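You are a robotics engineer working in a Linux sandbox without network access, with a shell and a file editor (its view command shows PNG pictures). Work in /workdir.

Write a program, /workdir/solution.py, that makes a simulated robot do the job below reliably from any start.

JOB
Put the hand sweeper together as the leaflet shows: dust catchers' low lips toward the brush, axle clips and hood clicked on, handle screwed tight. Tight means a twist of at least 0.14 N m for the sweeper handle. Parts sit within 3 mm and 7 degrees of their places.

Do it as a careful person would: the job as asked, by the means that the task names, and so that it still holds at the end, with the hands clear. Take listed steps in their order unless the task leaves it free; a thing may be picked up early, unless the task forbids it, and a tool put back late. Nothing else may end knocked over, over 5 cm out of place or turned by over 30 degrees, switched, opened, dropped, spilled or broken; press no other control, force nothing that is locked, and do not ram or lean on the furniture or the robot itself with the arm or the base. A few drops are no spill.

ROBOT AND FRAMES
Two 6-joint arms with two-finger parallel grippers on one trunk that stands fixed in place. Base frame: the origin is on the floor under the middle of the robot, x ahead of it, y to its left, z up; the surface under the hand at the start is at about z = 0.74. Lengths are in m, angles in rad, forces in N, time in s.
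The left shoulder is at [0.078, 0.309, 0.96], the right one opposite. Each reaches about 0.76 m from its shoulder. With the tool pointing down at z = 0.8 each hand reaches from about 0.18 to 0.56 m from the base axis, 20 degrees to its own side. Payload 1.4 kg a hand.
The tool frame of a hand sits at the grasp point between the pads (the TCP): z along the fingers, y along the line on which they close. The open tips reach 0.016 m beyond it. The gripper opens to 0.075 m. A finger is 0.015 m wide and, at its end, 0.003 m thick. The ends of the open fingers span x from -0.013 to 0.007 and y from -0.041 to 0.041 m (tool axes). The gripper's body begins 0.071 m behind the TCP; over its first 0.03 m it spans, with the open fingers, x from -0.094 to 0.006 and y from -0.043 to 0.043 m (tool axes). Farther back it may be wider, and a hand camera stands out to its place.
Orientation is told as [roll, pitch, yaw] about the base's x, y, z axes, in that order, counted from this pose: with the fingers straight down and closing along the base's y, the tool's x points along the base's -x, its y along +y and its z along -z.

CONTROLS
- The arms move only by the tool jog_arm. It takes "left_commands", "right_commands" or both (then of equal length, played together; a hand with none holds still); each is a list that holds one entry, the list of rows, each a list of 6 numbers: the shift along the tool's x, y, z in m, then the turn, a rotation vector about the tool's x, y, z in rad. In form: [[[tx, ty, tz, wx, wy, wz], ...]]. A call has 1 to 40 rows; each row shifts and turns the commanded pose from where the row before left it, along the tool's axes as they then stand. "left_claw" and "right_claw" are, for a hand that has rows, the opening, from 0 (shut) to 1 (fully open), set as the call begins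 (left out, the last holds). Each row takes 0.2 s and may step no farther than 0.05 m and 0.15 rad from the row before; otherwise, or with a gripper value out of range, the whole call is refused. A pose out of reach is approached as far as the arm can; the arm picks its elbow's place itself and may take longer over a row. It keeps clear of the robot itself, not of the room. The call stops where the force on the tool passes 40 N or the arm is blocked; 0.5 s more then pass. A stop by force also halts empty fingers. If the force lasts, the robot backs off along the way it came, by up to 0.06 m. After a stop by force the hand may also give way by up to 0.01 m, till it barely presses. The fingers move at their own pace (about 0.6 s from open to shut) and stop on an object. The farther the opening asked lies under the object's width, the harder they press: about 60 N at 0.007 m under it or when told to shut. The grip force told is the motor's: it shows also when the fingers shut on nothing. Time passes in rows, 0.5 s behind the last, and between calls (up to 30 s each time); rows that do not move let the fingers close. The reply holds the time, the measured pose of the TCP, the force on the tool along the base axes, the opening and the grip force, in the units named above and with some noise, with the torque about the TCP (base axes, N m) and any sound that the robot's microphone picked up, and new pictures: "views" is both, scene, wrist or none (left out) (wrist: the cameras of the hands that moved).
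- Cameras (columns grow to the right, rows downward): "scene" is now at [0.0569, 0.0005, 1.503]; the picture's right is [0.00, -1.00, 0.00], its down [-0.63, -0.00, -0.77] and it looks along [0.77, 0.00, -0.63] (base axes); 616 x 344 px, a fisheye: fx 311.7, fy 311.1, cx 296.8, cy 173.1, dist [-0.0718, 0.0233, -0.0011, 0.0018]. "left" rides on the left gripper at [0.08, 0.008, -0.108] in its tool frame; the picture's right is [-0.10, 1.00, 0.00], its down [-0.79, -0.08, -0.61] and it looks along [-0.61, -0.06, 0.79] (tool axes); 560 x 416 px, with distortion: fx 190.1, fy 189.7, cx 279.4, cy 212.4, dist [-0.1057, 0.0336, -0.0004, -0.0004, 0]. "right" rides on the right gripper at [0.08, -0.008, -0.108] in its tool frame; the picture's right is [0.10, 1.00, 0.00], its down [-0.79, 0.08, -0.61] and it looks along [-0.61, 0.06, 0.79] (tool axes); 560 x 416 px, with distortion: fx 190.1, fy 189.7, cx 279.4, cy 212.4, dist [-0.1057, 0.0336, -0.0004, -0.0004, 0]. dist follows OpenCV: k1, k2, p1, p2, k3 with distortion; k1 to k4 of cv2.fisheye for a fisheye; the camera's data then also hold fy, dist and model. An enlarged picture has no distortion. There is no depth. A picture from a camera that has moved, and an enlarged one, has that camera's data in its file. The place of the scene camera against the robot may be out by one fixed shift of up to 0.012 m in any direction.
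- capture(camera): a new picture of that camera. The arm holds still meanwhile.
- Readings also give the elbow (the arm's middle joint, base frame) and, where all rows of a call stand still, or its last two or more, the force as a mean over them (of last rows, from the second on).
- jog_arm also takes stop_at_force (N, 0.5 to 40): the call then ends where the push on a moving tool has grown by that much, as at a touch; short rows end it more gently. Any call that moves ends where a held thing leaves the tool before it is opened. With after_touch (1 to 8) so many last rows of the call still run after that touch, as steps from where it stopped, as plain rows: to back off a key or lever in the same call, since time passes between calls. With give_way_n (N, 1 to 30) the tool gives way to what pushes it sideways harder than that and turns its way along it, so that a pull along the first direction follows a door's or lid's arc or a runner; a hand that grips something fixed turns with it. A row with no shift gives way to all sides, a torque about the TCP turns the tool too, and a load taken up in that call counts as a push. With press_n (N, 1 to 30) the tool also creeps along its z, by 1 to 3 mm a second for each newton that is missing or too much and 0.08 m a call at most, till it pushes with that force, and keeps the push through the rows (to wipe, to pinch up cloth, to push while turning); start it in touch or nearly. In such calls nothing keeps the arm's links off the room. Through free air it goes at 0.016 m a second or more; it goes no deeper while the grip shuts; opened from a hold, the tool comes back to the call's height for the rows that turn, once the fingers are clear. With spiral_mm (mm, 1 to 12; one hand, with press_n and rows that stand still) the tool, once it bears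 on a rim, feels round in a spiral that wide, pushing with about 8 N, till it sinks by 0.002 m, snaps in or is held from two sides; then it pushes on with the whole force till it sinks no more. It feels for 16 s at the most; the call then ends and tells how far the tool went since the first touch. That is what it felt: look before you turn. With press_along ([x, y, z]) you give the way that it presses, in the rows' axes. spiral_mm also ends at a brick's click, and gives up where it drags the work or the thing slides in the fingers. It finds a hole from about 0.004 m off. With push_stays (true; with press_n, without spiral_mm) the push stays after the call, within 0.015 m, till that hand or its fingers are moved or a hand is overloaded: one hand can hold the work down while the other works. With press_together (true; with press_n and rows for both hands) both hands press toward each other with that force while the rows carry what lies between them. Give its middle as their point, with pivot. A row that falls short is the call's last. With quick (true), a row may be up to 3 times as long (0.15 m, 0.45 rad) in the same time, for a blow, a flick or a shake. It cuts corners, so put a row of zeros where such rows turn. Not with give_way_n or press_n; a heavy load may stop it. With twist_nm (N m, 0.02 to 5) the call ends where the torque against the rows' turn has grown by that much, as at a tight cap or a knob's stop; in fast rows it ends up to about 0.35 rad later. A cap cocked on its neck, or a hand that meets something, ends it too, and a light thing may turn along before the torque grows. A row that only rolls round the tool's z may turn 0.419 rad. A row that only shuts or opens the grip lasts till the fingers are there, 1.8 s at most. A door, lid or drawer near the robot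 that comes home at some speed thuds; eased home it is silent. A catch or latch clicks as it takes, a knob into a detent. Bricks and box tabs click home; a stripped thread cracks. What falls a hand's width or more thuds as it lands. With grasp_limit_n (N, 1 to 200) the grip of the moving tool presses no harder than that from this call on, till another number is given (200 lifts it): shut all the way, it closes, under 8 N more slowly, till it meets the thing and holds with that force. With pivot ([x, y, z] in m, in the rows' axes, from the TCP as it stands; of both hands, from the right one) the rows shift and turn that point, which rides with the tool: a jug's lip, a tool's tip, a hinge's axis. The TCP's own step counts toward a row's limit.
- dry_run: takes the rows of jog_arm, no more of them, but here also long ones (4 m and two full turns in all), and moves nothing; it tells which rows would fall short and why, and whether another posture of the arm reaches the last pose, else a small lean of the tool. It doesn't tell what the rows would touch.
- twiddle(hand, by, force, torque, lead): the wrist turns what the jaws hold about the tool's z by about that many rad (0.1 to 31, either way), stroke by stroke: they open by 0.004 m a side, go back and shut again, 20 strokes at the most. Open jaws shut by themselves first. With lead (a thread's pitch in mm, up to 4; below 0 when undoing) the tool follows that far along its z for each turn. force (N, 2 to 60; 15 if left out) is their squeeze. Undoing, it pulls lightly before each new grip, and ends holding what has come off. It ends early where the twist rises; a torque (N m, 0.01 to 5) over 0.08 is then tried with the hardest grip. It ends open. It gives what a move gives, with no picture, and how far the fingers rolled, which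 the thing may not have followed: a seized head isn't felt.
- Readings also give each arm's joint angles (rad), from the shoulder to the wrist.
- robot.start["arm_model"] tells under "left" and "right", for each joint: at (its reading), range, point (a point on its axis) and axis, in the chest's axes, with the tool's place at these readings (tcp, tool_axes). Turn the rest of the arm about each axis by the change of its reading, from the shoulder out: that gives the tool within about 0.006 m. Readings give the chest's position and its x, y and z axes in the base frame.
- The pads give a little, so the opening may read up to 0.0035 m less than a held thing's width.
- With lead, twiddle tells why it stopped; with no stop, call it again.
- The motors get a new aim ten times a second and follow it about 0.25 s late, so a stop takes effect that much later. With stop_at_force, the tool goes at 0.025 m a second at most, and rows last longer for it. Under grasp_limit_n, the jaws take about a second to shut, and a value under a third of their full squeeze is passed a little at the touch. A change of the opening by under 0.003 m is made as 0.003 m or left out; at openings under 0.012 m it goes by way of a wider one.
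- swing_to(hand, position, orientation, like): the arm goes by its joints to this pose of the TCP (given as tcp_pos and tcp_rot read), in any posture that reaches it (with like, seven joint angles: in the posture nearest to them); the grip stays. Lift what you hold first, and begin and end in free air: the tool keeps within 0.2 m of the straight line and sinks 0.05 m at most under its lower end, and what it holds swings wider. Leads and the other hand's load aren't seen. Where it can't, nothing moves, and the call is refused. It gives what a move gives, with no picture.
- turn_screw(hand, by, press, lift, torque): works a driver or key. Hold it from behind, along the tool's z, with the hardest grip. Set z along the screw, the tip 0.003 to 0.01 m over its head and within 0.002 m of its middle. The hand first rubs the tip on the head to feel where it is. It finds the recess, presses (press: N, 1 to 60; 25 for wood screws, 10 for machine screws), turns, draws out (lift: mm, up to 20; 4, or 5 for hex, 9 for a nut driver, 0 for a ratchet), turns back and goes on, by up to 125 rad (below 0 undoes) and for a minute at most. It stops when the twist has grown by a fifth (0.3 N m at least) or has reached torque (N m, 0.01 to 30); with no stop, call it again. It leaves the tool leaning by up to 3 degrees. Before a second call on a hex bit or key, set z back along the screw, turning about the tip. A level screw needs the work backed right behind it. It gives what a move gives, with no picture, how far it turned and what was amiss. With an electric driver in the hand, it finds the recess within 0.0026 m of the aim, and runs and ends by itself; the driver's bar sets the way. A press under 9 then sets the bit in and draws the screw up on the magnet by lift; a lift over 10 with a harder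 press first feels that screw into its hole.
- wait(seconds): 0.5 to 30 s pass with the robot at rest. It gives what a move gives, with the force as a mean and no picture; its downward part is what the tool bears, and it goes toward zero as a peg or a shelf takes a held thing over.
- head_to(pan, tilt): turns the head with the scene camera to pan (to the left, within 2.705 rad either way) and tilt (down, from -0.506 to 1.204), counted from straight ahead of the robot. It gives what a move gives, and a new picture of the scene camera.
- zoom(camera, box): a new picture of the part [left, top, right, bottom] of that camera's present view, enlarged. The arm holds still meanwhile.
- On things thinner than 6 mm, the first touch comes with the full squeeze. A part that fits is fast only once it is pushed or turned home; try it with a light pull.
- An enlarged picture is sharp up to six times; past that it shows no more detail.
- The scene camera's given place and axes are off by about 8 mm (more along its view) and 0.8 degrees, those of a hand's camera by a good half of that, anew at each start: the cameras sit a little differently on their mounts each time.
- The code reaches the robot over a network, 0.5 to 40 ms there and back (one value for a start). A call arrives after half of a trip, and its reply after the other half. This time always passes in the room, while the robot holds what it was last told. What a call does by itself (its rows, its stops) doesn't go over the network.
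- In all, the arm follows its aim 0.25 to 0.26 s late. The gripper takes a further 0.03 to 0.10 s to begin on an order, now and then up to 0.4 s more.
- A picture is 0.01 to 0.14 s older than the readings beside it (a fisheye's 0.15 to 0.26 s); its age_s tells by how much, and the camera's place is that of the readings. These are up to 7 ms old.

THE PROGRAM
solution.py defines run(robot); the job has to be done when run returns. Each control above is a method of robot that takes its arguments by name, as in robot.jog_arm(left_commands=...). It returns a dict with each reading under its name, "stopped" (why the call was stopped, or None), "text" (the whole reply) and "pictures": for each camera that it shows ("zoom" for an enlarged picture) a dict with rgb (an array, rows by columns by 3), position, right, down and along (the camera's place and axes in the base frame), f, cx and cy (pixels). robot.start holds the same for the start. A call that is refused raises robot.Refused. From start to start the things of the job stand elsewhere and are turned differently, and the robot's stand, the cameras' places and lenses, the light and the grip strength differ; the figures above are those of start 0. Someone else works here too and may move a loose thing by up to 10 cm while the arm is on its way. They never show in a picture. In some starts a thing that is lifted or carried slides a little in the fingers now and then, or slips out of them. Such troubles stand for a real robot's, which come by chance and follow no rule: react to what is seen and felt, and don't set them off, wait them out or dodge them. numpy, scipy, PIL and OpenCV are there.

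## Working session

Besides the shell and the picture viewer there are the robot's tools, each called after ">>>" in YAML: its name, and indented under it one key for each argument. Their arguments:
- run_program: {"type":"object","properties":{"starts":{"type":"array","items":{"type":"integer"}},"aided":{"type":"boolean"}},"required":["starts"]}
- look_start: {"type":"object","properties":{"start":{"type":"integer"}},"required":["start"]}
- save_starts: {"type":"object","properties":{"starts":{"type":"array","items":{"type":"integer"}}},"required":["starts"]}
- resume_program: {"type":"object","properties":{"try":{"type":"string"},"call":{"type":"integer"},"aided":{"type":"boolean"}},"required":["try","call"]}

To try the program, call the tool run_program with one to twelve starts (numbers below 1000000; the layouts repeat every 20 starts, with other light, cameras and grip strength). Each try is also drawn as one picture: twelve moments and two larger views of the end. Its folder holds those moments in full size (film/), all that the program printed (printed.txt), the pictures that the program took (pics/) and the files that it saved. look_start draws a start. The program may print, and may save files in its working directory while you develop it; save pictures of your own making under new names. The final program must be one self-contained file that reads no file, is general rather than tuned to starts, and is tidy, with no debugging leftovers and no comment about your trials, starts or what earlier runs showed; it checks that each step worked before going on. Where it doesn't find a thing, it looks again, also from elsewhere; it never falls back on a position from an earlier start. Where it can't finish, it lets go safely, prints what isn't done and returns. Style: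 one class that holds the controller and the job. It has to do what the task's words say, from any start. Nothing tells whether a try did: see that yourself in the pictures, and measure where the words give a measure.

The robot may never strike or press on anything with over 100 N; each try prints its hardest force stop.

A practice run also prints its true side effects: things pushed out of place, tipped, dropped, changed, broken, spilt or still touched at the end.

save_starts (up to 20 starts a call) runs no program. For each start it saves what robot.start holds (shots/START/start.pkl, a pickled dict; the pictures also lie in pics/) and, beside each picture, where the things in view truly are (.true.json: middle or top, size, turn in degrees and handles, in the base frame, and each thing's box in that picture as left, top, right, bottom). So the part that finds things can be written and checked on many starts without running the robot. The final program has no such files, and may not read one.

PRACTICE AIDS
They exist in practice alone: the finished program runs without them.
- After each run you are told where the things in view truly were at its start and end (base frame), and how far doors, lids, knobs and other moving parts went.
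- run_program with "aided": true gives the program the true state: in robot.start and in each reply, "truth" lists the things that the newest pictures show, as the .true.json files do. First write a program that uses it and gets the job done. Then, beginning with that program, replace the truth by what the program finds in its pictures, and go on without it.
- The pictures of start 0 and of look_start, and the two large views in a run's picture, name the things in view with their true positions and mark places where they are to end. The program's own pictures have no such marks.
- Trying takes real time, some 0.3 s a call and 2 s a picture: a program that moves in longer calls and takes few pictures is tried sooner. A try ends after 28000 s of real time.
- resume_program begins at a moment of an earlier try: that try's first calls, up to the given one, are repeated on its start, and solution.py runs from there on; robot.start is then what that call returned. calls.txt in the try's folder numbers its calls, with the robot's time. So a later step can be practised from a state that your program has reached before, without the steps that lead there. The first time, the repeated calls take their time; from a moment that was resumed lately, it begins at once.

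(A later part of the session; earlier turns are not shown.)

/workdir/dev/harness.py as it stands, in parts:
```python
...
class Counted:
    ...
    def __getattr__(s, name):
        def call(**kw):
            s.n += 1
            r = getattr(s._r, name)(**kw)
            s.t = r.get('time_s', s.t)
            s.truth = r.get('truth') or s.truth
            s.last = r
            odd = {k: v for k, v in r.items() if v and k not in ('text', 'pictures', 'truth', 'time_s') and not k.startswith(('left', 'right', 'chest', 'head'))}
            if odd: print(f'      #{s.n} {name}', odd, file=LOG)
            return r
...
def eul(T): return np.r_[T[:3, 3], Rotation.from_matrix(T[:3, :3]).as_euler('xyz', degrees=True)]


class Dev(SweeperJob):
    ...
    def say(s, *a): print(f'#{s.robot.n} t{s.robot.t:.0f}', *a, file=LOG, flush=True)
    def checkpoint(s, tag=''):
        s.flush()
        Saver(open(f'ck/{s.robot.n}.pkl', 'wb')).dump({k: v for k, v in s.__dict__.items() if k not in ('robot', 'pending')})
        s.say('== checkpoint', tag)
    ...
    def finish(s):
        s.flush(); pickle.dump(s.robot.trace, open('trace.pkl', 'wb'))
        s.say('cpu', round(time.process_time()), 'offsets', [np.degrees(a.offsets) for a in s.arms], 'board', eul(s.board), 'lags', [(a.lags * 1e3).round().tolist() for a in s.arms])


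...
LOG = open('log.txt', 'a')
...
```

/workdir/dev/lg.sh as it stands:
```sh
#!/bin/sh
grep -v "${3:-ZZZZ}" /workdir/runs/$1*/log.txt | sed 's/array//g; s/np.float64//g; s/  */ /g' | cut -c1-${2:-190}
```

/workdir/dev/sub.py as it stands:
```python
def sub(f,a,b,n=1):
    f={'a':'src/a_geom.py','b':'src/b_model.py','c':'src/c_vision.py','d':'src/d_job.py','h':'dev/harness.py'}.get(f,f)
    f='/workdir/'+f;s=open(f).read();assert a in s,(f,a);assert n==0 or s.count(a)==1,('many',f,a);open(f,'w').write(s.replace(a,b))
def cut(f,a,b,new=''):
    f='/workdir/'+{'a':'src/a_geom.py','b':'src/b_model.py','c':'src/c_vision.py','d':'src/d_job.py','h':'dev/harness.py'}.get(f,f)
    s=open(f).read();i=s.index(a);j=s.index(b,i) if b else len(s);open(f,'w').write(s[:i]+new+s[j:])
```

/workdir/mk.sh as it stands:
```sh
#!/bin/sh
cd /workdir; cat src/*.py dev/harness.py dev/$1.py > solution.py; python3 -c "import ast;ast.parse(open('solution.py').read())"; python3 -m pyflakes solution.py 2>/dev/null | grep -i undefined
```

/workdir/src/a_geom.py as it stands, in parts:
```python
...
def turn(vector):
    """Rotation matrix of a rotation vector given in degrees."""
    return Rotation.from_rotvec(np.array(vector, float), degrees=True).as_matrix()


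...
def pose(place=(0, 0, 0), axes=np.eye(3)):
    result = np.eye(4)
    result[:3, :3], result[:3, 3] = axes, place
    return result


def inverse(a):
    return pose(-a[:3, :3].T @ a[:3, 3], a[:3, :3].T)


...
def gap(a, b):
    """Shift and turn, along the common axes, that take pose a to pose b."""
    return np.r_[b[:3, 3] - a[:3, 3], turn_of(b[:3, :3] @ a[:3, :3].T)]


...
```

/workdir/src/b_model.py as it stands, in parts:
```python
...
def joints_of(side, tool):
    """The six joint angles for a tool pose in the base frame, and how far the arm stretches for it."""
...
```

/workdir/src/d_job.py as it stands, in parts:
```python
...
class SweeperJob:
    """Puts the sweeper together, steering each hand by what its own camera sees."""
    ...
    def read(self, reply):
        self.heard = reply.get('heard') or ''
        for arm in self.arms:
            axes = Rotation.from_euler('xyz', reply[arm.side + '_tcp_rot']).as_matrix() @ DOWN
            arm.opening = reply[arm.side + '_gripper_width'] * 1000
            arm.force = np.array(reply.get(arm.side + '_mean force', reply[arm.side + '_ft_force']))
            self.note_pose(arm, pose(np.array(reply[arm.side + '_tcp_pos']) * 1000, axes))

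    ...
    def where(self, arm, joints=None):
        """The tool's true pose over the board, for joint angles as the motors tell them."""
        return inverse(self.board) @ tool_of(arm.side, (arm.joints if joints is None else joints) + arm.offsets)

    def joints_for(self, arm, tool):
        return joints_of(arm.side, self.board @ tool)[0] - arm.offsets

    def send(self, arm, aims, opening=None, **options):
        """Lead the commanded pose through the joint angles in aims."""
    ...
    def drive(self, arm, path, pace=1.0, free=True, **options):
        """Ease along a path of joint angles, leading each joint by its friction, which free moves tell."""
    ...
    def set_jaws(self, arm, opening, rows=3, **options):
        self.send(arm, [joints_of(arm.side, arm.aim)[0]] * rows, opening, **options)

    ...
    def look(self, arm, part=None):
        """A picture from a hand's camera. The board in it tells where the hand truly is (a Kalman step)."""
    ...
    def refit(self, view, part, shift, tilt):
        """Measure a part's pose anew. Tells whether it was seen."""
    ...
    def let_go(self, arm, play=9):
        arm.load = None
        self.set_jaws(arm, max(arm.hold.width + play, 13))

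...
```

```bash
cd /workdir && dev/lg.sh 023 170 "look right\|back \|== check\|  load \|frame \[" | sed -n '8,200p' | cut -c1-170; ls runs/023_start0/ck
```

```text
#312 t440 look left [(0.89, 77)] at [ 62.13 275.47 80.45] surprise [-1.29 -0.33 -1.85 -0.09 0.16 -0.11]
#312 t440 plan hood (0.0, 'left', 'put', ([40.16, 0.24, 21.87, 0.01, -0.04, 0.05])) cpu 0.1
#314 t445 look left [(0.78, 172)] at [ 31.63 -0.57 107.08] surprise [ 0.02 -0.61 1.98 0.02 -0.2 -0.31]
#321 t450 look left [(0.94, 130)] at [32.02 2.41 93.35] surprise [ 0.09 1.23 -0.32 0.03 -0.07 0.11]
#323 t452 look left [(0.96, 129)] at [31.46 0.98 93.17] surprise [-0.52 0.04 -0.38 -0.06 0.02 -0.02]
#326 t456 PRESS from [ 0.2 0.29 23.86 0.05 -0.17 0.15]
 #330 jog_arm {'heard': 'snap'}
#331 t462 pressed [[4.0, -2.0, 14.0], [2.0, -1.0, 19.0], [3.0, -1.0, 23.0], [4.0, -2.0, 27.0], [2.0, -1.0, 1.0]] [ 0.51 1.9 22.35 0.3 -0.6 0.44]
#331 t462 LET GO at [ 0.51 1.9 22.35 0.3 -0.6 0.44] F [ 1.7 -1. 1.1]
#334 t464 look left [(0.85, 444)] at [ 33.01 0.4 104.41] surprise [-0.04 -1.5 -0.62 -0.04 0.16 -0.26]
#334 t464 refit hood [(0.81, 273)] [39.94 0.2 22. 0.2 -0.09 0.04] by [-0.13 0.08 0.12 0.19 -0.05 0.09]
#334 t464 plan handle (0.0, 'right', 'put', ([40.04, 0.12, 65.87, -0. , -0.04, 29.95])) cpu 0.1
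#334 t464 PICK right handle [ 125. -365. 4. 0. 0. 0.] tool [ 0. -55. 0.]
#337 t473 refit handle [(0.58, 93)] [ 124.97 -367.15 4. 0.14 -0. 0. ] by [-0.03 -2.15 -0. 0.14 -0. 0. ]
#337 t473 find handle [(0.58, 93)] [ 124.97 -367.15 4. 0.14 -0. 0. ]
#339 t475 refit handle [(0.75, 141)] [ 124.49 -365.67 4.02 0.04 -0.05 -0. ] by [-0.49 1.47 0.03 -0.1 -0.05 -0. ]
#341 t476 refit handle [(0.68, 152)] [ 123.46 -365.72 4.08 0.03 -0.14 -0. ] by [-1.03 -0.05 0.06 -0.01 -0.09 -0. ]
#342 t478 GRIP miss [ 0.55 -0.45 -0.25 0.15 0.02 0.17]
#353 t492 lowered [-2.1 -0.7 1.2] [42.77 1.53 77.79 -0.53 -0.37 79.87]
#354 t493 pushed [0.4 0. 2.9] [39.38 0.66 73.16 0.13 -0.14 80.01]
#356 t500 turned 0 [-2.5 -5. 1.8] [0.05, -0.1, 0.06] 60.2 [41.42 -1.25 73.3 0.12 0.08 10.07] op 26.1
#358 t502 refit handle [(0.69, 129)] [40.06 0.16 72.71 -0.12 -0.03 -0.05] by [ 0.03 0.04 -0.46 -0.14 0. -0. ]
#360 t506 refit handle [(0.77, 63)] [39.91 0.13 72.98 -0.26 -0.11 -0.05] by [-0.15 -0.03 0.26 -0.13 -0.07 0. ]
#362 t516 turned 1 [-2.4 -3.6 3. ] [-0.18, -0.05, 0.01] 15.1 [41.9 -1.04 71.92 0.94 -2.76 10.66] op 26.5
#366 t529 turned 2 [-1.8 -3.6 2. ] [-0.26, -0.02, 0.1] 10.8 [45.21 0.34 72.62 1.38 -5.55 11.44] op 26.5
#370 t544 turned 3 [-4.6 -7.4 2. ] [-0.09, -0.12, 0.06] 11.8 [45.22 0.69 72.12 1.32 -5.55 11.52] op 26.5
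#374 t557 turned 4 [-2.3 -4.2 1. ] [-0.22, -0.14, 0.06] 11.1 [45.54 0.21 72.03 1.31 -5.55 11.23] op 26.5
#378 t570 turned 5 [-2.6 -4.1 1.6] [-0.27, -0.04, 0.06] 10.1 [45.73 0.33 71.63 1.32 -5.55 11.35] op 26.5
#380 t572 refit handle [(0.58, 142)] [40.12 0.18 70.33 -0.07 0.08 -0.05] by [ 0.07 0.06 9.52 -0.09 0.12 -0. ]
#382 t576 refit handle [(0.79, 93)] [39.85 0.14 70.74 -0.2 0.01 -0.05] by [-0.27 -0.03 0.42 -0.13 -0.07 0. ]
#384 t585 turned 6 [-2.9 -3.8 1.7] [-0.27, -0.12, 0.11] 11.4 [45.02 -1.03 73.04 1.1 -5.47 11.51] op 26.5
#388 t598 turned 7 [-2.9 -4.6 1.8] [-0.2, -0.12, 0.06] 10.4 [46.01 0.18 72.34 1.49 -5.52 11.3 ] op 26.5
#392 t611 turned 8 [-2.4 -4.5 0.6] [-0.1, -0.13, 0.08] 9.6 [44.96 -0.13 72.04 1.37 -5.51 11. ] op 26.5
#396 t625 turned 9 [-2.2 -3.8 1.1] [-0.18, -0.08, 0.04] 9.2 [45.19 -0.12 72.64 1.44 -5.51 11.5 ] op 26.5
#400 t638 turned 10 [-2.4 -4.6 1.2] [-0.17, -0.07, 0.07] 10.1 [44.91 -0.31 72.64 1.38 -5.5 11.41] op 26.5
#402 t640 refit handle [(0.53, 118)] [40.03 0.14 53.56 -0.06 0.08 -0.05] by [-0.01 0.02 -2.53 -0.07 0.11 -0. ]
#404 t644 refit handle [(0.69, 82)] [39.98 0.31 59.84 0.07 -0.1 -0.05] by [-0.06 0.17 6.28 0.13 -0.17 0. ]
#406 t652 turned 11 [-2.9 -3. 1.8] [-0.27, -0.18, 0.05] 10.2 [43.98 -1.19 71.58 1.12 -5.46 11.41] op 26.5
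#410 t665 turned 12 [-1.6 -3.2 1.3] [-0.24, -0.1, 0.07] 10.5 [45.94 0.12 73.21 1.35 -5.71 11.67] op 26.5
#414 t678 turned 13 [-1.9 -3.3 0.5] [-0.27, -0.1, 0.1] 9.3 [44.67 -0.22 72.2 1.51 -5.62 11.67] op 26.9
#418 t691 turned 14 [-1.7 -3.4 0.9] [-0.22, -0.09, 0.02] 9.7 [45.55 0.03 72.31 1.38 -5.72 11.6 ] op 26.5
#422 t706 turned 15 [-2.3 -3.5 -0.1] [-0.16, -0.14, 0.15] 8.8 [46.71 0.88 72.77 1.77 -5.53 11.45] op 26.5
#424 t707 refit handle [(0.45, 124)] [40.05 0.12 43.86 0.02 -0.04 -0.05] by [ 0. 0. 0. -0. -0. 0.]
#426 t712 refit handle [(0.44, 85)] [40.05 0.12 43.86 0.02 -0.04 -0.05] by [ 0. 0. 0. -0. -0. 0.]
#428 t722 turned 16 [-2. -3.8 1.6] [-0.14, -0.22, 0.2] 10.3 [49.14 2.04 73.65 1.98 -8.32 12.45] op 26.9
#432 t736 turned 17 [-1.2 -4.2 2.5] [-0.17, -0.24, 0.21] 12.0 [48.68 2.23 73.19 2.03 -8.55 12.9 ] op 26.9
#436 t750 turned 18 [1.5 0.2 1.4] [-0.21, -0.24, 0.26] 10.8 [48.29 2.35 72.85 1.97 -8.37 12.74] op 26.9
#440 t764 turned 19 [-2.1 -3.9 1.4] [-0.25, -0.2, 0.17] 11.1 [49.14 2.47 72.56 2.05 -8.44 12.83] op 26.9
#444 t777 turned 20 [-2.5 -4.5 0.9] [-0.19, -0.19, 0.2] 10.1 [48.6 2.64 72.13 2.15 -8.28 12.85] op 26.9
#446 t778 refit handle [(0.4, 108)] [40.06 0.13 24.89 0.02 -0.04 -0.05] by [ 0. 0. 0. -0. -0. 0.]
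#448 t784 refit handle [(0.29, 65)] [40.06 0.13 24.89 0.02 -0.04 -0.05] by [ 0. 0. 0. -0. -0. 0.]
#450 t792 turned 21 [-3.6 -5.7 1.4] [-0.07, -0.24, 0.26] 11.1 [48.52 2.04 71.73 1.9 -8.44 12.89] op 26.9
#454 t806 turned 22 [-2.7 -6.1 1.9] [-0.12, -0.24, 0.26] 9.4 [48.23 2.01 71.41 1.93 -8.34 12.47] op 26.9
#458 t820 turned 23 [-1.7 -4.1 1. ] [-0.16, -0.24, 0.23] 10.4 [48.06 2.06 71.81 2.05 -8.35 12.83] op 26.9
#462 t834 turned 24 [-3. -4.3 1.9] [-0.24, -0.22, 0.2] 11.4 [48.62 1.89 71.85 1.88 -8.5 12.72] op 26.5
#466 t848 turned 25 [-1.9 -3.5 1.6] [-0.17, -0.2, 0.15] 8.6 [49.12 2.34 72.56 2.13 -8.54 12.5 ] op 26.9
#468 t849 refit handle [(0.26, 69)] [40.08 0.13 5.84 0.02 -0.04 -0.05] by [ 0. 0. 0. -0. -0. 0.]
#470 t854 refit handle [(0.24, 37)] [40.08 0.13 5.84 0.02 -0.04 -0.05] by [ 0. 0. 0. -0. -0. 0.]
#472 t863 turned 26 [-1.5 -3.1 1.7] [-0.17, -0.2, 0.16] 8.8 [48.36 2.2 71.96 2.01 -8.35 12.57] op 26.9
#476 t877 turned 27 [ 0.5 -1.2 0.8] [-0.25, -0.18, 0.23] 10.2 [47.93 2.29 71.71 2.13 -8.13 12.7 ] op 26.9
#480 t891 turned 28 [-1.1 -3.1 2.3] [-0.27, -0.19, 0.21] 11.5 [48.67 2.35 72.17 1.82 -8.44 13.06] op 26.5
#484 t904 turned 29 [-4. -5.5 2.2] [-0.15, -0.27, 0.23] 10.0 [48.51 2.94 71.78 2.36 -8.47 12.55] op 26.9
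#488 t918 turned 30 [-2.2 -3.6 1.4] [-0.24, -0.27, 0.24] 9.2 [49.2 2.74 72.59 2.19 -8.5 12.5 ] op 26.9
#490 t919 refit handle [(0.2, 50)] [ 40.09 0.14 -12.32 0.02 -0.04 -0.05] by [ 0. 0. 0. -0. -0. 0.]
#492 t924 refit handle [(0.17, 24)] [ 40.09 0.14 -12.32 0.02 -0.04 -0.05] by [ 0. 0. 0. -0. -0. 0.]
#494 t933 turned 31 [ 0.1 -3.1 0.8] [-0.26, -0.16, 0.16] 8.6 [47.67 2.69 71.87 2.18 -8.42 12.63] op 26.9
#498 t947 turned 32 [-0.8 -3.6 2.3] [-0.15, -0.18, 0.2] 9.8 [47.82 2.69 72.11 2.1 -8.16 12.96] op 26.9
#502 t961 turned 33 [-0.3 -1.9 0.8] [-0.28, -0.2, 0.19] 10.8 [47.49 2.56 71.2 2.11 -8.16 13.19] op 26.9
#506 t975 turned 34 [-1.5 -3.3 1.8] [-0.26, -0.27, 0.26] 12.6 [47.65 2.76 72.02 2.22 -8.19 12.67] op 26.9
#510 t989 turned 35 [-2.3 -5.9 0.8] [-0.19, -0.27, 0.29] 12.3 [48.19 2.7 71.66 2.05 -8.4 12.57] op 26.5
#512 t990 refit handle [(0.21, 29)] [ 40.1 0.14 -31.54 0.02 -0.04 -0.05] by [ 0. 0. 0. -0. -0. 0.]
#514 t995 refit handle [(0.13, 15)] [ 40.1 0.14 -31.54 0.02 -0.04 -0.05] by [ 0. 0. 0. -0. -0. 0.]
#516 t1004 turned 36 [-2.4 -3.2 0.7] [-0.16, -0.24, 0.26] 10.8 [48.35 2.5 72.44 1.82 -8.59 12.9 ] op 26.5
#520 t1018 turned 37 [-1.1 -2.6 0.6] [-0.17, -0.22, 0.22] 10.4 [47.6 1.96 71.76 1.74 -8.22 12.87] op 26.9
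#524 t1032 turned 38 [-1.9 -3.1 1.7] [-0.21, -0.23, 0.22] 8.5 [47.5 2.33 71.38 2.1 -8.28 12.61] op 26.9
#528 t1046 turned 39 [-2.5 -4.7 2.2] [-0.18, -0.35, 0.27] 12.8 [48.22 2.82 71.9 2.09 -8.39 12.84] op 26.9
#532 t1060 turned 40 [-2.7 -2.8 1.2] [-0.19, -0.21, 0.19] 9.3 [47.49 2.73 71.7 2.22 -8.41 12.96] op 26.9
#534 t1062 refit handle [(0.55, 11)] [ 40.11 0.15 -50.88 0.02 -0.04 -0.05] by [ 0. 0. 0. -0. -0. 0.]
#536 t1067 refit handle [(0.0, 9)] [ 40.11 0.15 -50.88 0.02 -0.04 -0.05] by [ 0. 0. 0. -0. -0. 0.]
#538 t1076 turned 41 [-0.9 -4.2 2. ] [-0.19, -0.17, 0.22] 10.6 [49.08 2.43 72.37 1.74 -8.72 12.77] op 26.9
#542 t1090 turned 42 [ 0.7 -0.9 2.1] [-0.3, -0.12, 0.17] 9.2 [47.42 1.97 70.72 1.7 -8. 13.08] op 26.9
#546 t1103 turned 43 [ 1. -1. 2.] [-0.45, -0.23, 0.18] 12.0 [47.58 1.91 69.99 1.64 -7.87 13.04] op 26.5
#550 t1117 turned 44 [-1.6 -4.1 1.9] [-0.22, -0.24, 0.24] 11.1 [48.11 2.33 70.27 1.82 -8.31 13.02] op 26.9
#554 t1124 cpu 22 offsets [([0.97, 0.37, 0.59, 2.89, 0.63, 4.36]), ([-0.1 , 1.52, -1.56, 2.82, 1.97, 1.42])] board [459.29 154.3 745.68 0.1 0.66 1.05] lags [[[-8.0, -13.0
334.pkl
355.pkl
360.pkl
382.pkl
404.pkl
426.pkl
448.pkl
470.pkl
492.pkl
514.pkl
536.pkl
```

```bash
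cd /workdir && python3 - <<'E'
import pickle,numpy as np
np.set_printoptions(precision=1,suppress=True,linewidth=200)
T=pickle.load(open('runs/023_start0/trace.pkl','rb'))
for t in T:
    n,side,rows,goal,joints,lead,lags,aim,F,op,tq=t
    if 352<=n<=376 or 420<=n<=434: print(n,rows,'goal',np.degrees(goal),'aim-act',np.degrees(aim-joints),'F',F,'tq',np.array(tq)*100,round(op,1))
E
sed -n '355,372p' runs/023_start0/calls.txt | cut -c1-260
```

```text
352 1 goal [39.  56.2 37.3 39.1 30.6 26.8] aim-act [-0.   0.1  0.9 -1.4  0.7 -0.1] F [-0.3  0.2  0.5] tq [-5. -2. -4.] 26.1
353 4 goal [39.  56.5 39.  37.1 30.5 26.8] aim-act [ 0.   0.4  0.8 -1.3  0.3 -0. ] F [-2.1 -0.7  1.2] tq [ 0.  1. -2.] 26.1
354 1 goal [39.  56.5 39.  37.1 30.5 26.8] aim-act [ 0.   1.7  0.9  1.5 -0.9  0.1] F [0.4 0.  2.9] tq [-4. -7. -5.] 26.1
356 25 goal [ 52.6  57.1  37.8  38.3 -33.8 -29.5] aim-act [ 0.7  1.9 -0.1  2.2 -0.2 -0.5] F [-2.5 -5.   1.8] tq [  5. -10.   6.] 26.1
357 2 goal [ 52.6  57.1  37.8  38.3 -33.8 -29.5] aim-act [ 0.7  2.1 -0.4  2.5 -0.2 -0.6] F [-0.4 -1.1 -0.5] tq [-1. -1. -1.] 37.8
359 19 goal [38.8 56.2 39.6 36.9 30.7 26.5] aim-act [-0.1  4.3 -9.3  9.5 -0.2  1. ] F [-4.8 -4.  -0.1] tq [ 0. -5. -6.] 37.8
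361 2 goal [38.8 56.2 39.6 36.9 30.7 26.5] aim-act [-0.   4.  -8.7  8.9 -0.7  0.8] F [-3.  -1.8  0.3] tq [ 2.  4. -1.] 26.5
362 25 goal [ 52.6  57.   38.1  38.1 -33.7 -29.5] aim-act [ 0.4  5.4 -9.2 11.   0.5 -1.8] F [-2.4 -3.6  3. ] tq [-18.  -5.   1.] 26.5
363 2 goal [ 52.6  57.   38.1  38.1 -33.7 -29.5] aim-act [ 0.4  5.5 -9.  11.   0.4 -1.9] F [ 0.3  0.3 -0.1] tq [-2.  2. -2.] 38.2
364 19 goal [39.  56.5 39.2 37.  30.7 26.9] aim-act [ -0.3   6.2 -14.   14.6  -0.1  -0.1] F [-4.6 -3.1 -0.3] tq [ 2. -5. -5.] 38.2
365 2 goal [39.  56.5 39.2 37.  30.7 26.9] aim-act [ -0.1   5.9 -13.2  13.7  -0.7   0.1] F [-2.2 -1.4  0.3] tq [ 4. 34. -6.] 27.7
366 25 goal [ 52.6  57.   38.1  38.1 -33.7 -29.5] aim-act [  0.2   7.4 -14.8  18.1   1.   -3.6] F [-1.8 -3.6  2. ] tq [-26.  -2.  10.] 26.5
367 2 goal [ 52.6  57.   38.1  38.1 -33.7 -29.5] aim-act [  0.2   7.4 -14.6  17.9   1.   -3.7] F [0.3 0.1 0.1] tq [1. 3. 2.] 37.4
368 19 goal [39.  56.5 39.2 37.  30.7 26.9] aim-act [ -0.2   6.3 -14.2  14.8   0.1   0.2] F [-3.3 -1.5  0. ] tq [-2.  0. -7.] 37.4
369 2 goal [39.  56.5 39.2 37.  30.7 26.9] aim-act [ -0.1   6.  -13.6  14.3  -0.6   0.4] F [-1.6 -1.   0.4] tq [-6. 39.  2.] 28.1
370 25 goal [ 52.6  57.   38.1  38.1 -33.7 -29.5] aim-act [  0.1   7.2 -14.7  18.1   0.9  -3.6] F [-4.6 -7.4  2. ] tq [ -9. -12.   6.] 26.5
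371 2 goal [ 52.6  57.   38.1  38.1 -33.7 -29.5] aim-act [  0.1   6.6 -14.7  17.1   1.1  -2.4] F [-1.2 -2.1  1. ] tq [ 0. -1.  4.] 38.6
372 19 goal [39.  56.5 39.2 37.  30.7 26.9] aim-act [ -0.3   6.2 -13.9  14.3  -0.   -0.1] F [-5.4 -3.9 -0.3] tq [ 6.  1. -9.] 38.6
373 2 goal [39.  56.5 39.2 37.  30.7 26.9] aim-act [ -0.1   6.1 -13.6  14.3  -0.7  -0.1] F [-3.6 -2.2  0.1] tq [ 8. 10. -4.] 28.1
374 25 goal [ 52.6  57.   38.1  38.1 -33.7 -29.5] aim-act [  0.1   7.1 -14.5  17.9   1.2  -3.4] F [-2.3 -4.2  1. ] tq [-22. -14.   6.] 26.5
375 2 goal [ 52.6  57.   38.1  38.1 -33.7 -29.5] aim-act [  0.1   7.3 -14.5  17.9   1.1  -3.6] F [1.4 1.9 0.2] tq [-1.  3. -1.] 37.4
376 19 goal [39.  56.5 39.2 37.  30.7 26.9] aim-act [ -0.2   6.4 -14.3  14.9   0.1   0.1] F [-3.6 -3.6 -0.5] tq [ 5. -3. -6.] 37.4
420 19 goal [39.1 56.4 39.4 36.8 30.5 26.7] aim-act [ -0.1   6.6 -14.6  14.9  -0.2  -0.4] F [-4.6 -3.5  0.5] tq [ 2. -3. -4.] 37.8
421 2 goal [39.1 56.4 39.4 36.8 30.5 26.7] aim-act [ -0.1   6.4 -14.2  14.9  -0.5   0.4] F [-1.5 -0.7  0.3] tq [-5. 39.  2.] 28.1
422 25 goal [ 52.6  56.8  38.4  37.8 -33.9 -29.7] aim-act [  0.4   7.3 -14.6  18.2   0.5  -3.5] F [-2.3 -3.5 -0.1] tq [-16. -14.  15.] 26.5
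423 2 goal [ 52.6  56.8  38.4  37.8 -33.9 -29.7] aim-act [  0.4   7.3 -14.6  18.3   0.7  -3.7] F [-0.6 -0.6 -0.3] tq [ 0. -1. -2.] 37.8
425 19 goal [38.8 56.2 39.7 36.9 30.5 26.5] aim-act [ -0.3   7.8 -18.1  19.4  -0.3  -1.1] F [-4.5 -1.9  0.2] tq [ 2. -3. -1.] 37.8
427 2 goal [38.8 56.2 39.7 36.9 30.5 26.5] aim-act [ -0.1   7.6 -17.4  18.5  -0.9  -1.2] F [-1.8 -1.1  0.3] tq [-1. 23.  0.] 28.9
428 25 goal [ 52.6  56.7  38.5  37.7 -33.9 -29.6] aim-act [  0.1   8.9 -19.8  25.2   0.9  -5.5] F [-2.  -3.8  1.6] tq [-14. -22.  20.] 26.9
429 2 goal [ 52.6  56.7  38.5  37.7 -33.9 -29.6] aim-act [  0.1   8.9 -20.   24.4   0.8  -4.2] F [-1.3 -2.8  1.1] tq [ 2. -5.  3.] 37.8
430 19 goal [39.1 56.4 39.5 36.8 30.5 26.8] aim-act [ -0.2   8.1 -18.6  19.9  -0.3  -1.1] F [-6.2 -3.9 -0.3] tq [ 1. -4. -7.] 37.8
431 2 goal [39.1 56.4 39.5 36.8 30.5 26.8] aim-act [ -0.1   7.9 -18.2  19.4  -0.7  -1.3] F [-3.  -1.9  0.1] tq [ 2. 18.  0.] 30.4
432 25 goal [ 52.6  56.7  38.5  37.7 -33.9 -29.6] aim-act [  0.1   9.2 -20.7  26.4   0.6  -5.9] F [-1.2 -4.2  2.5] tq [-17. -24.  21.] 26.9
433 2 goal [ 52.6  56.7  38.5  37.7 -33.9 -29.6] aim-act [  0.1   8.5 -20.5  24.2   0.6  -3.9] F [-2.4 -3.9  0.5] tq [ 1. -1.  1.] 37.8
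434 19 goal [39.1 56.4 39.5 36.8 30.5 26.8] aim-act [ -0.2   8.1 -18.9  19.9  -0.4  -1. ] F [-4.  -3.  -0.4] tq [-2. -3. -3.] 37.8
355 493.1 s zoom
356 499.8 s jog_arm
357 501.5 s jog_arm
358 501.5 s zoom
359 506.3 s jog_arm
360 506.3 s zoom
361 508.5 s jog_arm
362 515.6 s jog_arm
363 517.4 s jog_arm
364 521.7 s jog_arm
365 523.4 s jog_arm
366 528.9 s jog_arm
367 530.9 s jog_arm
368 535.2 s jog_arm
369 537.1 s jog_arm
370 543.5 s jog_arm
371 544.6 s jog_arm
372 548.9 s jog_arm
```

```bash
cd /workdir && cat > /tmp/p.py <<'E'
exec(open('/workdir/dev/sub.py').read())
sub('h','''            if odd: print(''','''            extra = [l for l in r.get('text', '').split('\\n') if l.strip() and not l.startswith(('left', 'right', 'chest', 'head', 'time_s', 'heard'))]
            if extra and name not in ('zoom', 'capture', 'head_to'): print(f'      #{s.n} {name} TEXT', extra, file=LOG)
            if odd: print(''')
E
python3 /tmp/p.py; cat > dev/t4.py <<'E'
def run(robot):
    j=Dev(robot,'/workdir/runs/023_start0/ck/355.pkl')
    try:
        arm=j.right;part=arm.load
        grip=arm.grip
        def arc(a,b,pace,**k):
            j.drive(arm,[j.joints_for(arm,j.frame.pose@pose((0,0,73),turn(y*Z))@inverse(grip)) for y in np.linspace(a,b,15)[1:]],pace,free=False,**k)
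        def tell(tag):j.say(tag,arm.force,j.robot.last['right_wrist_torque'],j.robot.last['right_joint angles'],np.degrees(joints_of('right',arm.aim)[0]-arm.joints),'op',round(arm.opening,1))
        arc(80,10,.6,twist_nm=.25);tell('turned')
        print(j.robot.last['text'],file=LOG)
        arm.load=None;j.set_jaws(arm,38,2)
        j.look(arm,part)
        for n in range(3):
            arc(10,80,.8);tell('back')
            if n==0:print(j.robot.last['text'],file=LOG)
            arc(80,10,.8);tell('forth')
    finally:j.finish()
E
./mk.sh t4
```

```text
(no output)
```

>>> resume_program:
  try: "023_start0"
  call: 355

```text
start 0: the program ran to its end; ended at 528 s after 9 calls; force stops 0; side effects: none; picture: runs/024_start0/film.png
truly, at the start (base frame, m): brush roller middle [0.352, -0.117, 0.769], turned 0.0 degrees; sweeper wheel middle [0.362, 0.238, 0.769], turned 0.0 degrees; sweeper wheel middle [0.362, 0.178, 0.769], turned 0.0 degrees; sweeper wheel middle [0.362, 0.118, 0.769], turned 0.0 degrees; sweeper wheel middle [0.362, 0.058, 0.769], turned 0.0 degrees; brush comb middle [0.417, -0.117, 0.769], turned -90.0 degrees; brush comb middle [0.457, -0.117, 0.769], turned -90.0 degrees; dust catcher middle [0.331, 0.354, 0.772], turned 84.0 degrees; dust catcher middle [0.422, 0.423, 0.772], turned -90.0 degrees; axle clip middle [0.538, -0.096, 0.753], turned -118.0 degrees; axle clip middle [0.604, -0.042, 0.753], turned 2.0 degrees; sweeper hood middle [0.544, 0.423, 0.777], turned -90.0 degrees; sweeper handle middle [0.597, -0.217, 0.82], turned -90.0 degrees; sweeper work board middle [0.472, 0.148, 0.756], turned -90.0 degrees; sweeper frame middle [0.512, 0.148, 0.766], turned -90.0 degrees
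truly, at the end (base frame, m): brush roller middle [0.512, 0.148, 0.77], turned 0.0 degrees; sweeper wheel middle [0.476, 0.242, 0.77], turned 0.0 degrees; sweeper wheel middle [0.476, 0.054, 0.77], turned 0.0 degrees; brush comb middle [0.537, 0.149, 0.783], turned -90.0 degrees; brush comb middle [0.487, 0.148, 0.783], turned -90.0 degrees; dust catcher middle [0.564, 0.148, 0.776], turned 90.0 degrees; dust catcher middle [0.462, 0.148, 0.776], turned -90.0 degrees; axle clip middle [0.512, 0.067, 0.788], turned -90.0 degrees; axle clip middle [0.512, 0.229, 0.788], turned -90.0 degrees; sweeper hood middle [0.512, 0.148, 0.799], turned -90.0 degrees; sweeper handle middle [0.512, 0.148, 0.89], turned -79.0 degrees; sweeper frame middle [0.512, 0.148, 0.766], turned -90.0 degrees; sweeper work board middle [0.472, 0.148, 0.756], turned -90.0 degrees; staff t-shirt middle [0.769, 0.254, 0.786], its own corners (two of the hem, then the upper outer ends) [[0.671, 0.296, 0.742], [0.702, 0.278, 0.741], [0.671, 0.215, 0.771], [0.673, 0.228, 0.744]], the middle of its top edge [0.827, 0.233, 0.819], 12% lying open; hand sweeper leaflet middle [0.777, -0.131, 0.873], turned -82.0 degrees
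```

```bash
cd /workdir && dev/lg.sh 024 600
```

```text
#356 t500 turned [-3.2 -4.9 1.6] [0.06, -0.08, 0.03] [0.918, 0.995, 0.0, 0.901, 0.429, 2.157, 0.517] [ 0.68 1.67 0.28 1.83 -0.01 -0.29] op 26.1
time_s: 499.9
left_tcp_pos: [0.2433, 0.49, 0.9932]
left_tcp_rot: [0.033, -0.058, -0.087]
left_ft_force: [-0.9, -1.5, -0.8]
left_wrist_torque: [0.03, 0.0, 0.01]
left_gripper_width: 0.0374
left_finger_force: 0.1
left_joint angles: [-0.696, 0.024, 0.0, 1.74, 1.312, 1.553, -0.782]
left_elbow: [0.0801, 0.317, 1.224]
right_tcp_pos: [0.5015, 0.1556, 0.9002]
right_tcp_rot: [0.052, -0.962, 0.115]
right_ft_force: [-3.2, -4.9, 1.6]
right_wrist_torque: [0.06, -0.08, 0.03]
right_gripper_width: 0.0261
right_finger_force: 60.0
right_joint angles: [0.918, 0.995, 0.0, 0.901, 0.429, 2.157, 0.517]
right_elbow: [0.207, -0.1081, 1.104]
right joints allow a turn about the tool's z of: [1.571, -2.618]
chest position: [-0.0, 0.0001, 0.96]
chest axes: [[1.0, 0.0, 0.0], [0.0, 1.0, 0.0], [0.0, 0.0, 1.0]]
head pan, tilt: [0.25, 1.002]
#358 t501 look right [(0.7, 181)] at [ 34.94 -0.46 141.6 ] surprise [-1.03 1.46 -1.79 -0.36 0.07 0.27]
#359 t506 back [-4.3 -3.5 -0.2] [0.03, -0.01, -0.06] [0.67, 0.918, 0.0, 1.087, 0.244, 1.033, -0.452] [-0.25 4.41 -9.43 9.53 0.32 1.03] op 37.8
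time_s: 506.1
left_tcp_pos: [0.2434, 0.4902, 0.9933]
left_tcp_rot: [0.033, -0.058, -0.087]
left_ft_force: [-0.3, -0.6, -2.1]
left_wrist_torque: [0.05, 0.01, -0.01]
left_gripper_width: 0.0374
left_finger_force: 0.0
left_joint angles: [-0.696, 0.024, 0.0, 1.74, 1.312, 1.553, -0.782]
left_elbow: [0.0801, 0.317, 1.224]
right_tcp_pos: [0.5101, 0.1444, 0.8981]
right_tcp_rot: [-0.093, -0.998, 1.433]
right_ft_force: [-4.3, -3.5, -0.2]
right_wrist_torque: [0.03, -0.01, -0.06]
right_gripper_width: 0.0378
right_finger_force: 0.1
right_joint angles: [0.67, 0.918, 0.0, 1.087, 0.244, 1.033, -0.452]
right_elbow: [0.24, -0.157, 1.12]
right joints allow a turn about the tool's z of: [2.443, -1.571]
chest position: [-0.0, 0.0001, 0.96]
chest axes: [[1.0, 0.0, 0.0], [0.0, 1.0, 0.0], [0.0, 0.0, 1.0]]
head pan, tilt: [0.25, 1.002]
#360 t510 forth [-2. -2.6 -0.4] [0.0, 0.03, 0.05] [0.916, 0.925, 0.0, 1.068, 0.265, 2.162, 0.518] [ 0.56 4.39 -9.28 9.29 -0.29 -0.48] op 37.8
#361 t515 back [-4.5 -3.1 -1.1] [0.0, -0.02, -0.03] [0.67, 0.918, 0.0, 1.093, 0.236, 1.035, -0.442] [-0.21 4.48 -9.7 10.01 0.37 1.54] op 37.8
#362 t519 forth [-3.7 -5.4 0.2] [0.03, 0.0, 0.04] [0.918, 0.925, 0.0, 1.073, 0.26, 2.169, 0.52] [ 0.44 4.51 -9.7 9.6 0.07 -0.41] op 37.8
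#363 t523 back [-3.8 -2.4 0.7] [0.03, -0.01, -0.07] [0.67, 0.916, 0.0, 1.101, 0.225, 1.035, -0.442] [ -0.2 4.57 -10.14 10.55 0.44 1.56] op 37.8
#364 t528 forth [-1.8 -4. 1. ] [0.02, 0.03, 0.04] [0.915, 0.929, 0.0, 1.066, 0.265, 2.161, 0.52] [ 0.66 4.34 -9.39 9.36 -0.42 -0.5 ] op 37.8
#364 t528 cpu 1 offsets [([0.92, 0.06, 0.74, 2.81, 0.66, 4.36]), ([ 0.29, 0.73, -0.19, 1.93, 1.57, 1.64])] board [459.16 153.33 747.18 0.05 0.42 1. ] lags [[[-8.0, -13.0, -20.0, -1.0, -9.0, -8.0], [8.0, 14.0, -1.0, 12.0, 5.0, 4.0]], [[-7.0, -13.0, -9.0, -7.0, -8.0, -6.0], [8.0, 14.0, 9.0, 7.0, 6.0, 5.0]]]
```

```bash
cd /workdir && cat > dev/t4.py <<'E'
def run(robot):
    j=Dev(robot,'/workdir/runs/023_start0/ck/355.pkl')
    try:
        arm=j.right;part=arm.load
        grip=arm.grip
        def arc(a,b,pace,**k):
            j.drive(arm,[j.joints_for(arm,j.frame.pose@pose((0,0,73),turn(y*Z))@inverse(grip)) for y in np.linspace(a,b,15)[1:]],pace,free=False,**k)
        def tell(tag):j.say(tag,arm.force,np.degrees(joints_of('right',arm.aim)[0]),np.degrees(joints_of('right',arm.aim)[0]-arm.joints),gap(arm.told,arm.aim))
        arc(80,10,.6,twist_nm=.25);tell('turned')
        arm.load=None;j.set_jaws(arm,38,2);tell('open')
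        j.look(arm,part)
        real=j.robot._r.jog_arm
        class R:
            def __getattr__(s,n):return getattr(robot,n)
            def jog_arm(s,**k):
                d=robot.dry_run(**k);print(d['text'][:600],file=LOG)
                print(np.array(k['right_commands'][0])*1000,file=LOG)
                return real(**k)
        j.robot._r=R()
        arc(10,80,.8);tell('back')
        j.robot._r=robot
        arc(80,10,.8);tell('forth')
        for a in range(10,80,10):arc(a,a+10,.8);tell('bit')
    finally:j.finish()
E
./mk.sh t4
```

```text
(no output)
```

>>> resume_program:
  try: "023_start0"
  call: 355

```text
start 0: the program ran to its end; ended at 518 s after 13 calls; force stops 0; side effects: none; picture: runs/025_start0/film.png
truly, at the start (base frame, m): brush roller middle [0.352, -0.117, 0.769], turned 0.0 degrees; sweeper wheel middle [0.362, 0.238, 0.769], turned 0.0 degrees; sweeper wheel middle [0.362, 0.178, 0.769], turned 0.0 degrees; sweeper wheel middle [0.362, 0.118, 0.769], turned 0.0 degrees; sweeper wheel middle [0.362, 0.058, 0.769], turned 0.0 degrees; brush comb middle [0.417, -0.117, 0.769], turned -90.0 degrees; brush comb middle [0.457, -0.117, 0.769], turned -90.0 degrees; dust catcher middle [0.331, 0.354, 0.772], turned 84.0 degrees; dust catcher middle [0.422, 0.423, 0.772], turned -90.0 degrees; axle clip middle [0.538, -0.096, 0.753], turned -118.0 degrees; axle clip middle [0.604, -0.042, 0.753], turned 2.0 degrees; sweeper hood middle [0.544, 0.423, 0.777], turned -90.0 degrees; sweeper handle middle [0.597, -0.217, 0.82], turned -90.0 degrees; sweeper work board middle [0.472, 0.148, 0.756], turned -90.0 degrees; sweeper frame middle [0.512, 0.148, 0.766], turned -90.0 degrees
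truly, at the end (base frame, m): sweeper hood middle [0.512, 0.148, 0.799], turned -90.0 degrees; sweeper handle middle [0.512, 0.148, 0.89], turned -79.0 degrees; sweeper frame middle [0.512, 0.148, 0.766], turned -90.0 degrees; sweeper work board middle [0.472, 0.148, 0.756], turned -90.0 degrees; staff t-shirt middle [0.769, 0.254, 0.786], its own corners (two of the hem, then the upper outer ends) [[0.671, 0.296, 0.742], [0.702, 0.278, 0.741], [0.671, 0.215, 0.771], [0.673, 0.228, 0.744]], the middle of its top edge [0.827, 0.233, 0.819], 12% lying open; hand sweeper leaflet middle [0.777, -0.131, 0.873], turned -82.0 degrees
```

```bash
cd /workdir && dev/lg.sh 025 600
```

```text
#356 t500 turned [-2.5 -4.8 2.4] [ 53. 58.83 37.86 40.35 -33.58 -29.86] [ 0.68 1.77 0.05 1.99 -0.06 -0.34] [ -8.86 -3.52 -23.46 -2.78 2.31 0.21]
#357 t501 open [-0.65 -1.48 0.13] [ 53. 58.83 37.86 40.35 -33.58 -29.86] [ 0.68 1.78 0.25 1.96 0.03 -0.37] [-10.06 -3.12 -24.96 -2.86 2.48 0.34]
#358 t501 look right [(0.72, 180)] at [ 34.92 -0.49 141.57] surprise [-1.16 1.42 -1.72 -0.34 0.04 0.37]
every row is in reach
[[-25.33 2.13 -8.01 -33.34 -51.02 28.65]
 [ -5.35 -4.1 0.29 -17.03 -4.36 -5.71]
 [ -0.72 -1.2 -0.25 -34. -0.78 -22.21]
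 [ -0.14 -0.59 -0.04 -44.18 1.06 -32.59]
 [ -0.04 -0.55 -0.11 -54.32 0.62 -41.25]
 [ -0.05 -0.61 -0.08 -63.21 0.73 -48.1 ]
 [ -0.03 -0.65 -0.01 -70.33 1. -53.65]
 [ -0. -0.69 0.05 -75.52 1.21 -57.79]
 [ 0.04 -0.71 0.11 -78.65 1.32 -60.38]
 [ 0.07 -0.71 0.15 -79.66 1.37 -61.29]
 [ 9.38 -0.75 6.55 -79.9 24.39 -58.41]
 [ 0.8 -0.66 0.53 -75.66 2.54 -57.37]
 [ 0.22 -0.62 0.19 -70.19 1.52 -53.54]
 [ 0.25 -0.56 0.21 -62.96 1.67 -48.1 ]
 [ 0.25 -0.48 0.21 -54.01 1.6 -41.33]
 [ 0.2 -0.36 0.1 -43.59 0.74 -33.17]
 [ 0.18 -0.29 0.15 -32.05 1.21 -24.54]
 [ 0.11 -0.11 -0.02 -19.54 -0.08 -14.73]
 [ 0.03 -0.03 -0.03 -6.56 -0.17 -4.91]]
#359 t506 back [-3.5 -3.1 -0.9] [38.44 57.11 38.91 37.33 31.05 26.86] [-0.13 4.49 -9.67 9.84 0.18 1.34] [ 0.41 1.32 -6.03 -3.06 2.65 0.99]
#360 t510 forth [ 0.2 1.2 -0.6] [ 52.83 57.61 37.72 38.48 -34.14 -30.18] [ 0.61 4.54 -9.66 9.55 -0.33 -0.5 ] [-1.78 3.51 -5.58 -3.24 2.59 -0.15]
#361 t512 bit [ 2.3 4.7 -0.3] [ 50.33 51.34 48.45 28.32 -24.85 -20.48] [-0.39 1.79 -6.86 7.69 0.82 0.75] [ 1.49 1.82 7.61 -2.3 1.83 0.9 ]
#362 t513 bit [2. 4. 0.1] [ 48.41 48.64 54.04 22.72 -15.67 -12.42] [-0.38 1.29 -6.25 7.62 0.56 0.31] [ 1.54 1.28 8.5 -2.01 1.87 0.48]
#363 t514 bit [3.2 3.2 0.6] [46.32 47.36 56.71 20.01 -6.09 -4.93] [-0.33 1.21 -5.97 7.32 0.38 0.66] [ 1.95 1.25 8.02 -2.15 1.57 0.57]
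#364 t515 bit [ 1.6 0.9 -1.4] [44.17 47.72 56.04 20.66 3.62 2.38] [-0.29 1.84 -7.33 8.75 0.34 0.81] [ 2.52 1.93 6.87 -2.6 1.96 0.66]
#365 t516 bit [-3.5 -2.9 0.1] [42.08 50.08 53.4 23.13 13.22 9.85] [-0.39 3.5 -7.78 9.15 0.7 0.91] [ 1.34 0.53 -8.26 -3.38 3.23 0.91]
#366 t517 bit [-3.6 -2.2 -0.8] [40.14 52.64 48.13 28.41 22.45 17.87] [-0.24 3.58 -8.28 9.29 0.06 0.86] [ 1.43 0.56 -5.5 -3.21 2.88 0.52]
#367 t518 bit [-5.4 -4.5 -0.4] [38.44 57.11 38.91 37.33 31.05 26.86] [ -0.2 4.65 -10.09 10.09 0.1 1.07] [ 1.51 1.12 -5.53 -3.04 2.83 0.7 ]
#367 t518 cpu 1 offsets [([0.92, 0.05, 0.75, 2.81, 0.66, 4.36]), ([ 0.28, 0.73, -0.17, 1.92, 1.52, 1.59])] board [459.16 153.4 747.18 0.05 0.42 1. ] lags [[[-8.0, -13.0, -20.0, -1.0, -9.0, -8.0], [8.0, 14.0, -1.0, 12.0, 5.0, 4.0]], [[-7.0, -13.0, -9.0, -7.0, -8.0, -6.0], [8.0, 14.0, 9.0, 7.0, 6.0, 5.0]]]
```

```bash
cd /workdir && cat > /tmp/p.py <<'E'
exec(open('/workdir/dev/sub.py').read())
sub('d','''        arm.load = None
        self.set_jaws(arm, max(arm.hold.width + play, 13))''','''        """Take the strain off the joints, then open the fingers."""
        arm.load, arm.push, arm.goal, arm.lead = None, 0, arm.joints, np.zeros(6)
        self.send(arm, [joints_of(arm.side, arm.told)[0]])
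        self.set_jaws(arm, max(arm.hold.width + play, 13), 2)''')
sub('h','''if extra and name not in''','''extra = [l for l in extra if not l.startswith(('mean', 'stopped'))]
            if extra and name not in''')
E
python3 /tmp/p.py; cat > dev/t4.py <<'E'
def run(robot):
    j=Dev(robot,'/workdir/runs/023_start0/ck/355.pkl')
    try:
        arm=j.right;part=arm.load
        grip=arm.grip
        def arc(a,b,pace,**k):
            j.drive(arm,[j.joints_for(arm,j.frame.pose@pose((0,0,73),turn(y*Z))@inverse(grip)) for y in np.linspace(a,b,15)[1:]],pace,free=False,**k)
        def tell(tag):j.say(tag,arm.force,j.robot.last['right_wrist_torque'],j.robot.last['right_finger_force'],eul(j.where(arm)@grip),'op',round(arm.opening,1))
        for n,F in enumerate([12]*18+[15,15,20,20,25,30,40,50,60]):
            arc(80,10,.7)
            tell(f'turned {n}')
            SweeperJob.let_go(j,arm,12)
            if n%4==0 or n>12:
                part.pose=j.frame.pose@pose((0,0,max(73-.4*n,66)));v=j.look(arm,part);j.refit(v,part,(.5,.5,3),.5)
            arc(10,80,.9)
            tell('back')
            if n in (12,17):j.checkpoint('open')
            j.set_jaws(arm,0,1,grasp_limit_n=F)
            arm.load=part;arm.grip=grip;arm.push=2.5
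        j.look(arm,part)
    finally:j.finish()
E
./mk.sh t4
```

```text
(no output)
```

>>> resume_program:
  try: "023_start0"
  call: 355

```text
start 0: the program ran to its end; ended at 827 s after 154 calls; force stops 0; side effects: sweeper handle is still touched; picture: runs/026_start0/film.png
truly, at the start (base frame, m): brush roller middle [0.352, -0.117, 0.769], turned 0.0 degrees; sweeper wheel middle [0.362, 0.238, 0.769], turned 0.0 degrees; sweeper wheel middle [0.362, 0.178, 0.769], turned 0.0 degrees; sweeper wheel middle [0.362, 0.118, 0.769], turned 0.0 degrees; sweeper wheel middle [0.362, 0.058, 0.769], turned 0.0 degrees; brush comb middle [0.417, -0.117, 0.769], turned -90.0 degrees; brush comb middle [0.457, -0.117, 0.769], turned -90.0 degrees; dust catcher middle [0.331, 0.354, 0.772], turned 84.0 degrees; dust catcher middle [0.422, 0.423, 0.772], turned -90.0 degrees; axle clip middle [0.538, -0.096, 0.753], turned -118.0 degrees; axle clip middle [0.604, -0.042, 0.753], turned 2.0 degrees; sweeper hood middle [0.544, 0.423, 0.777], turned -90.0 degrees; sweeper handle middle [0.597, -0.217, 0.82], turned -90.0 degrees; sweeper work board middle [0.472, 0.148, 0.756], turned -90.0 degrees; sweeper frame middle [0.512, 0.148, 0.766], turned -90.0 degrees
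truly, at the end (base frame, m): sweeper hood middle [0.511, 0.148, 0.8], turned -90.0 degrees; sweeper handle middle [0.511, 0.148, 0.883], turned -10.0 degrees; sweeper frame middle [0.511, 0.148, 0.767], turned -90.0 degrees; sweeper work board middle [0.472, 0.148, 0.756], turned -90.0 degrees; staff t-shirt middle [0.769, 0.254, 0.786], its own corners (two of the hem, then the upper outer ends) [[0.671, 0.296, 0.742], [0.702, 0.278, 0.741], [0.671, 0.215, 0.771], [0.673, 0.228, 0.744]], the middle of its top edge [0.827, 0.233, 0.819], 12% lying open; hand sweeper leaflet middle [0.777, -0.131, 0.873], turned -82.0 degrees
```

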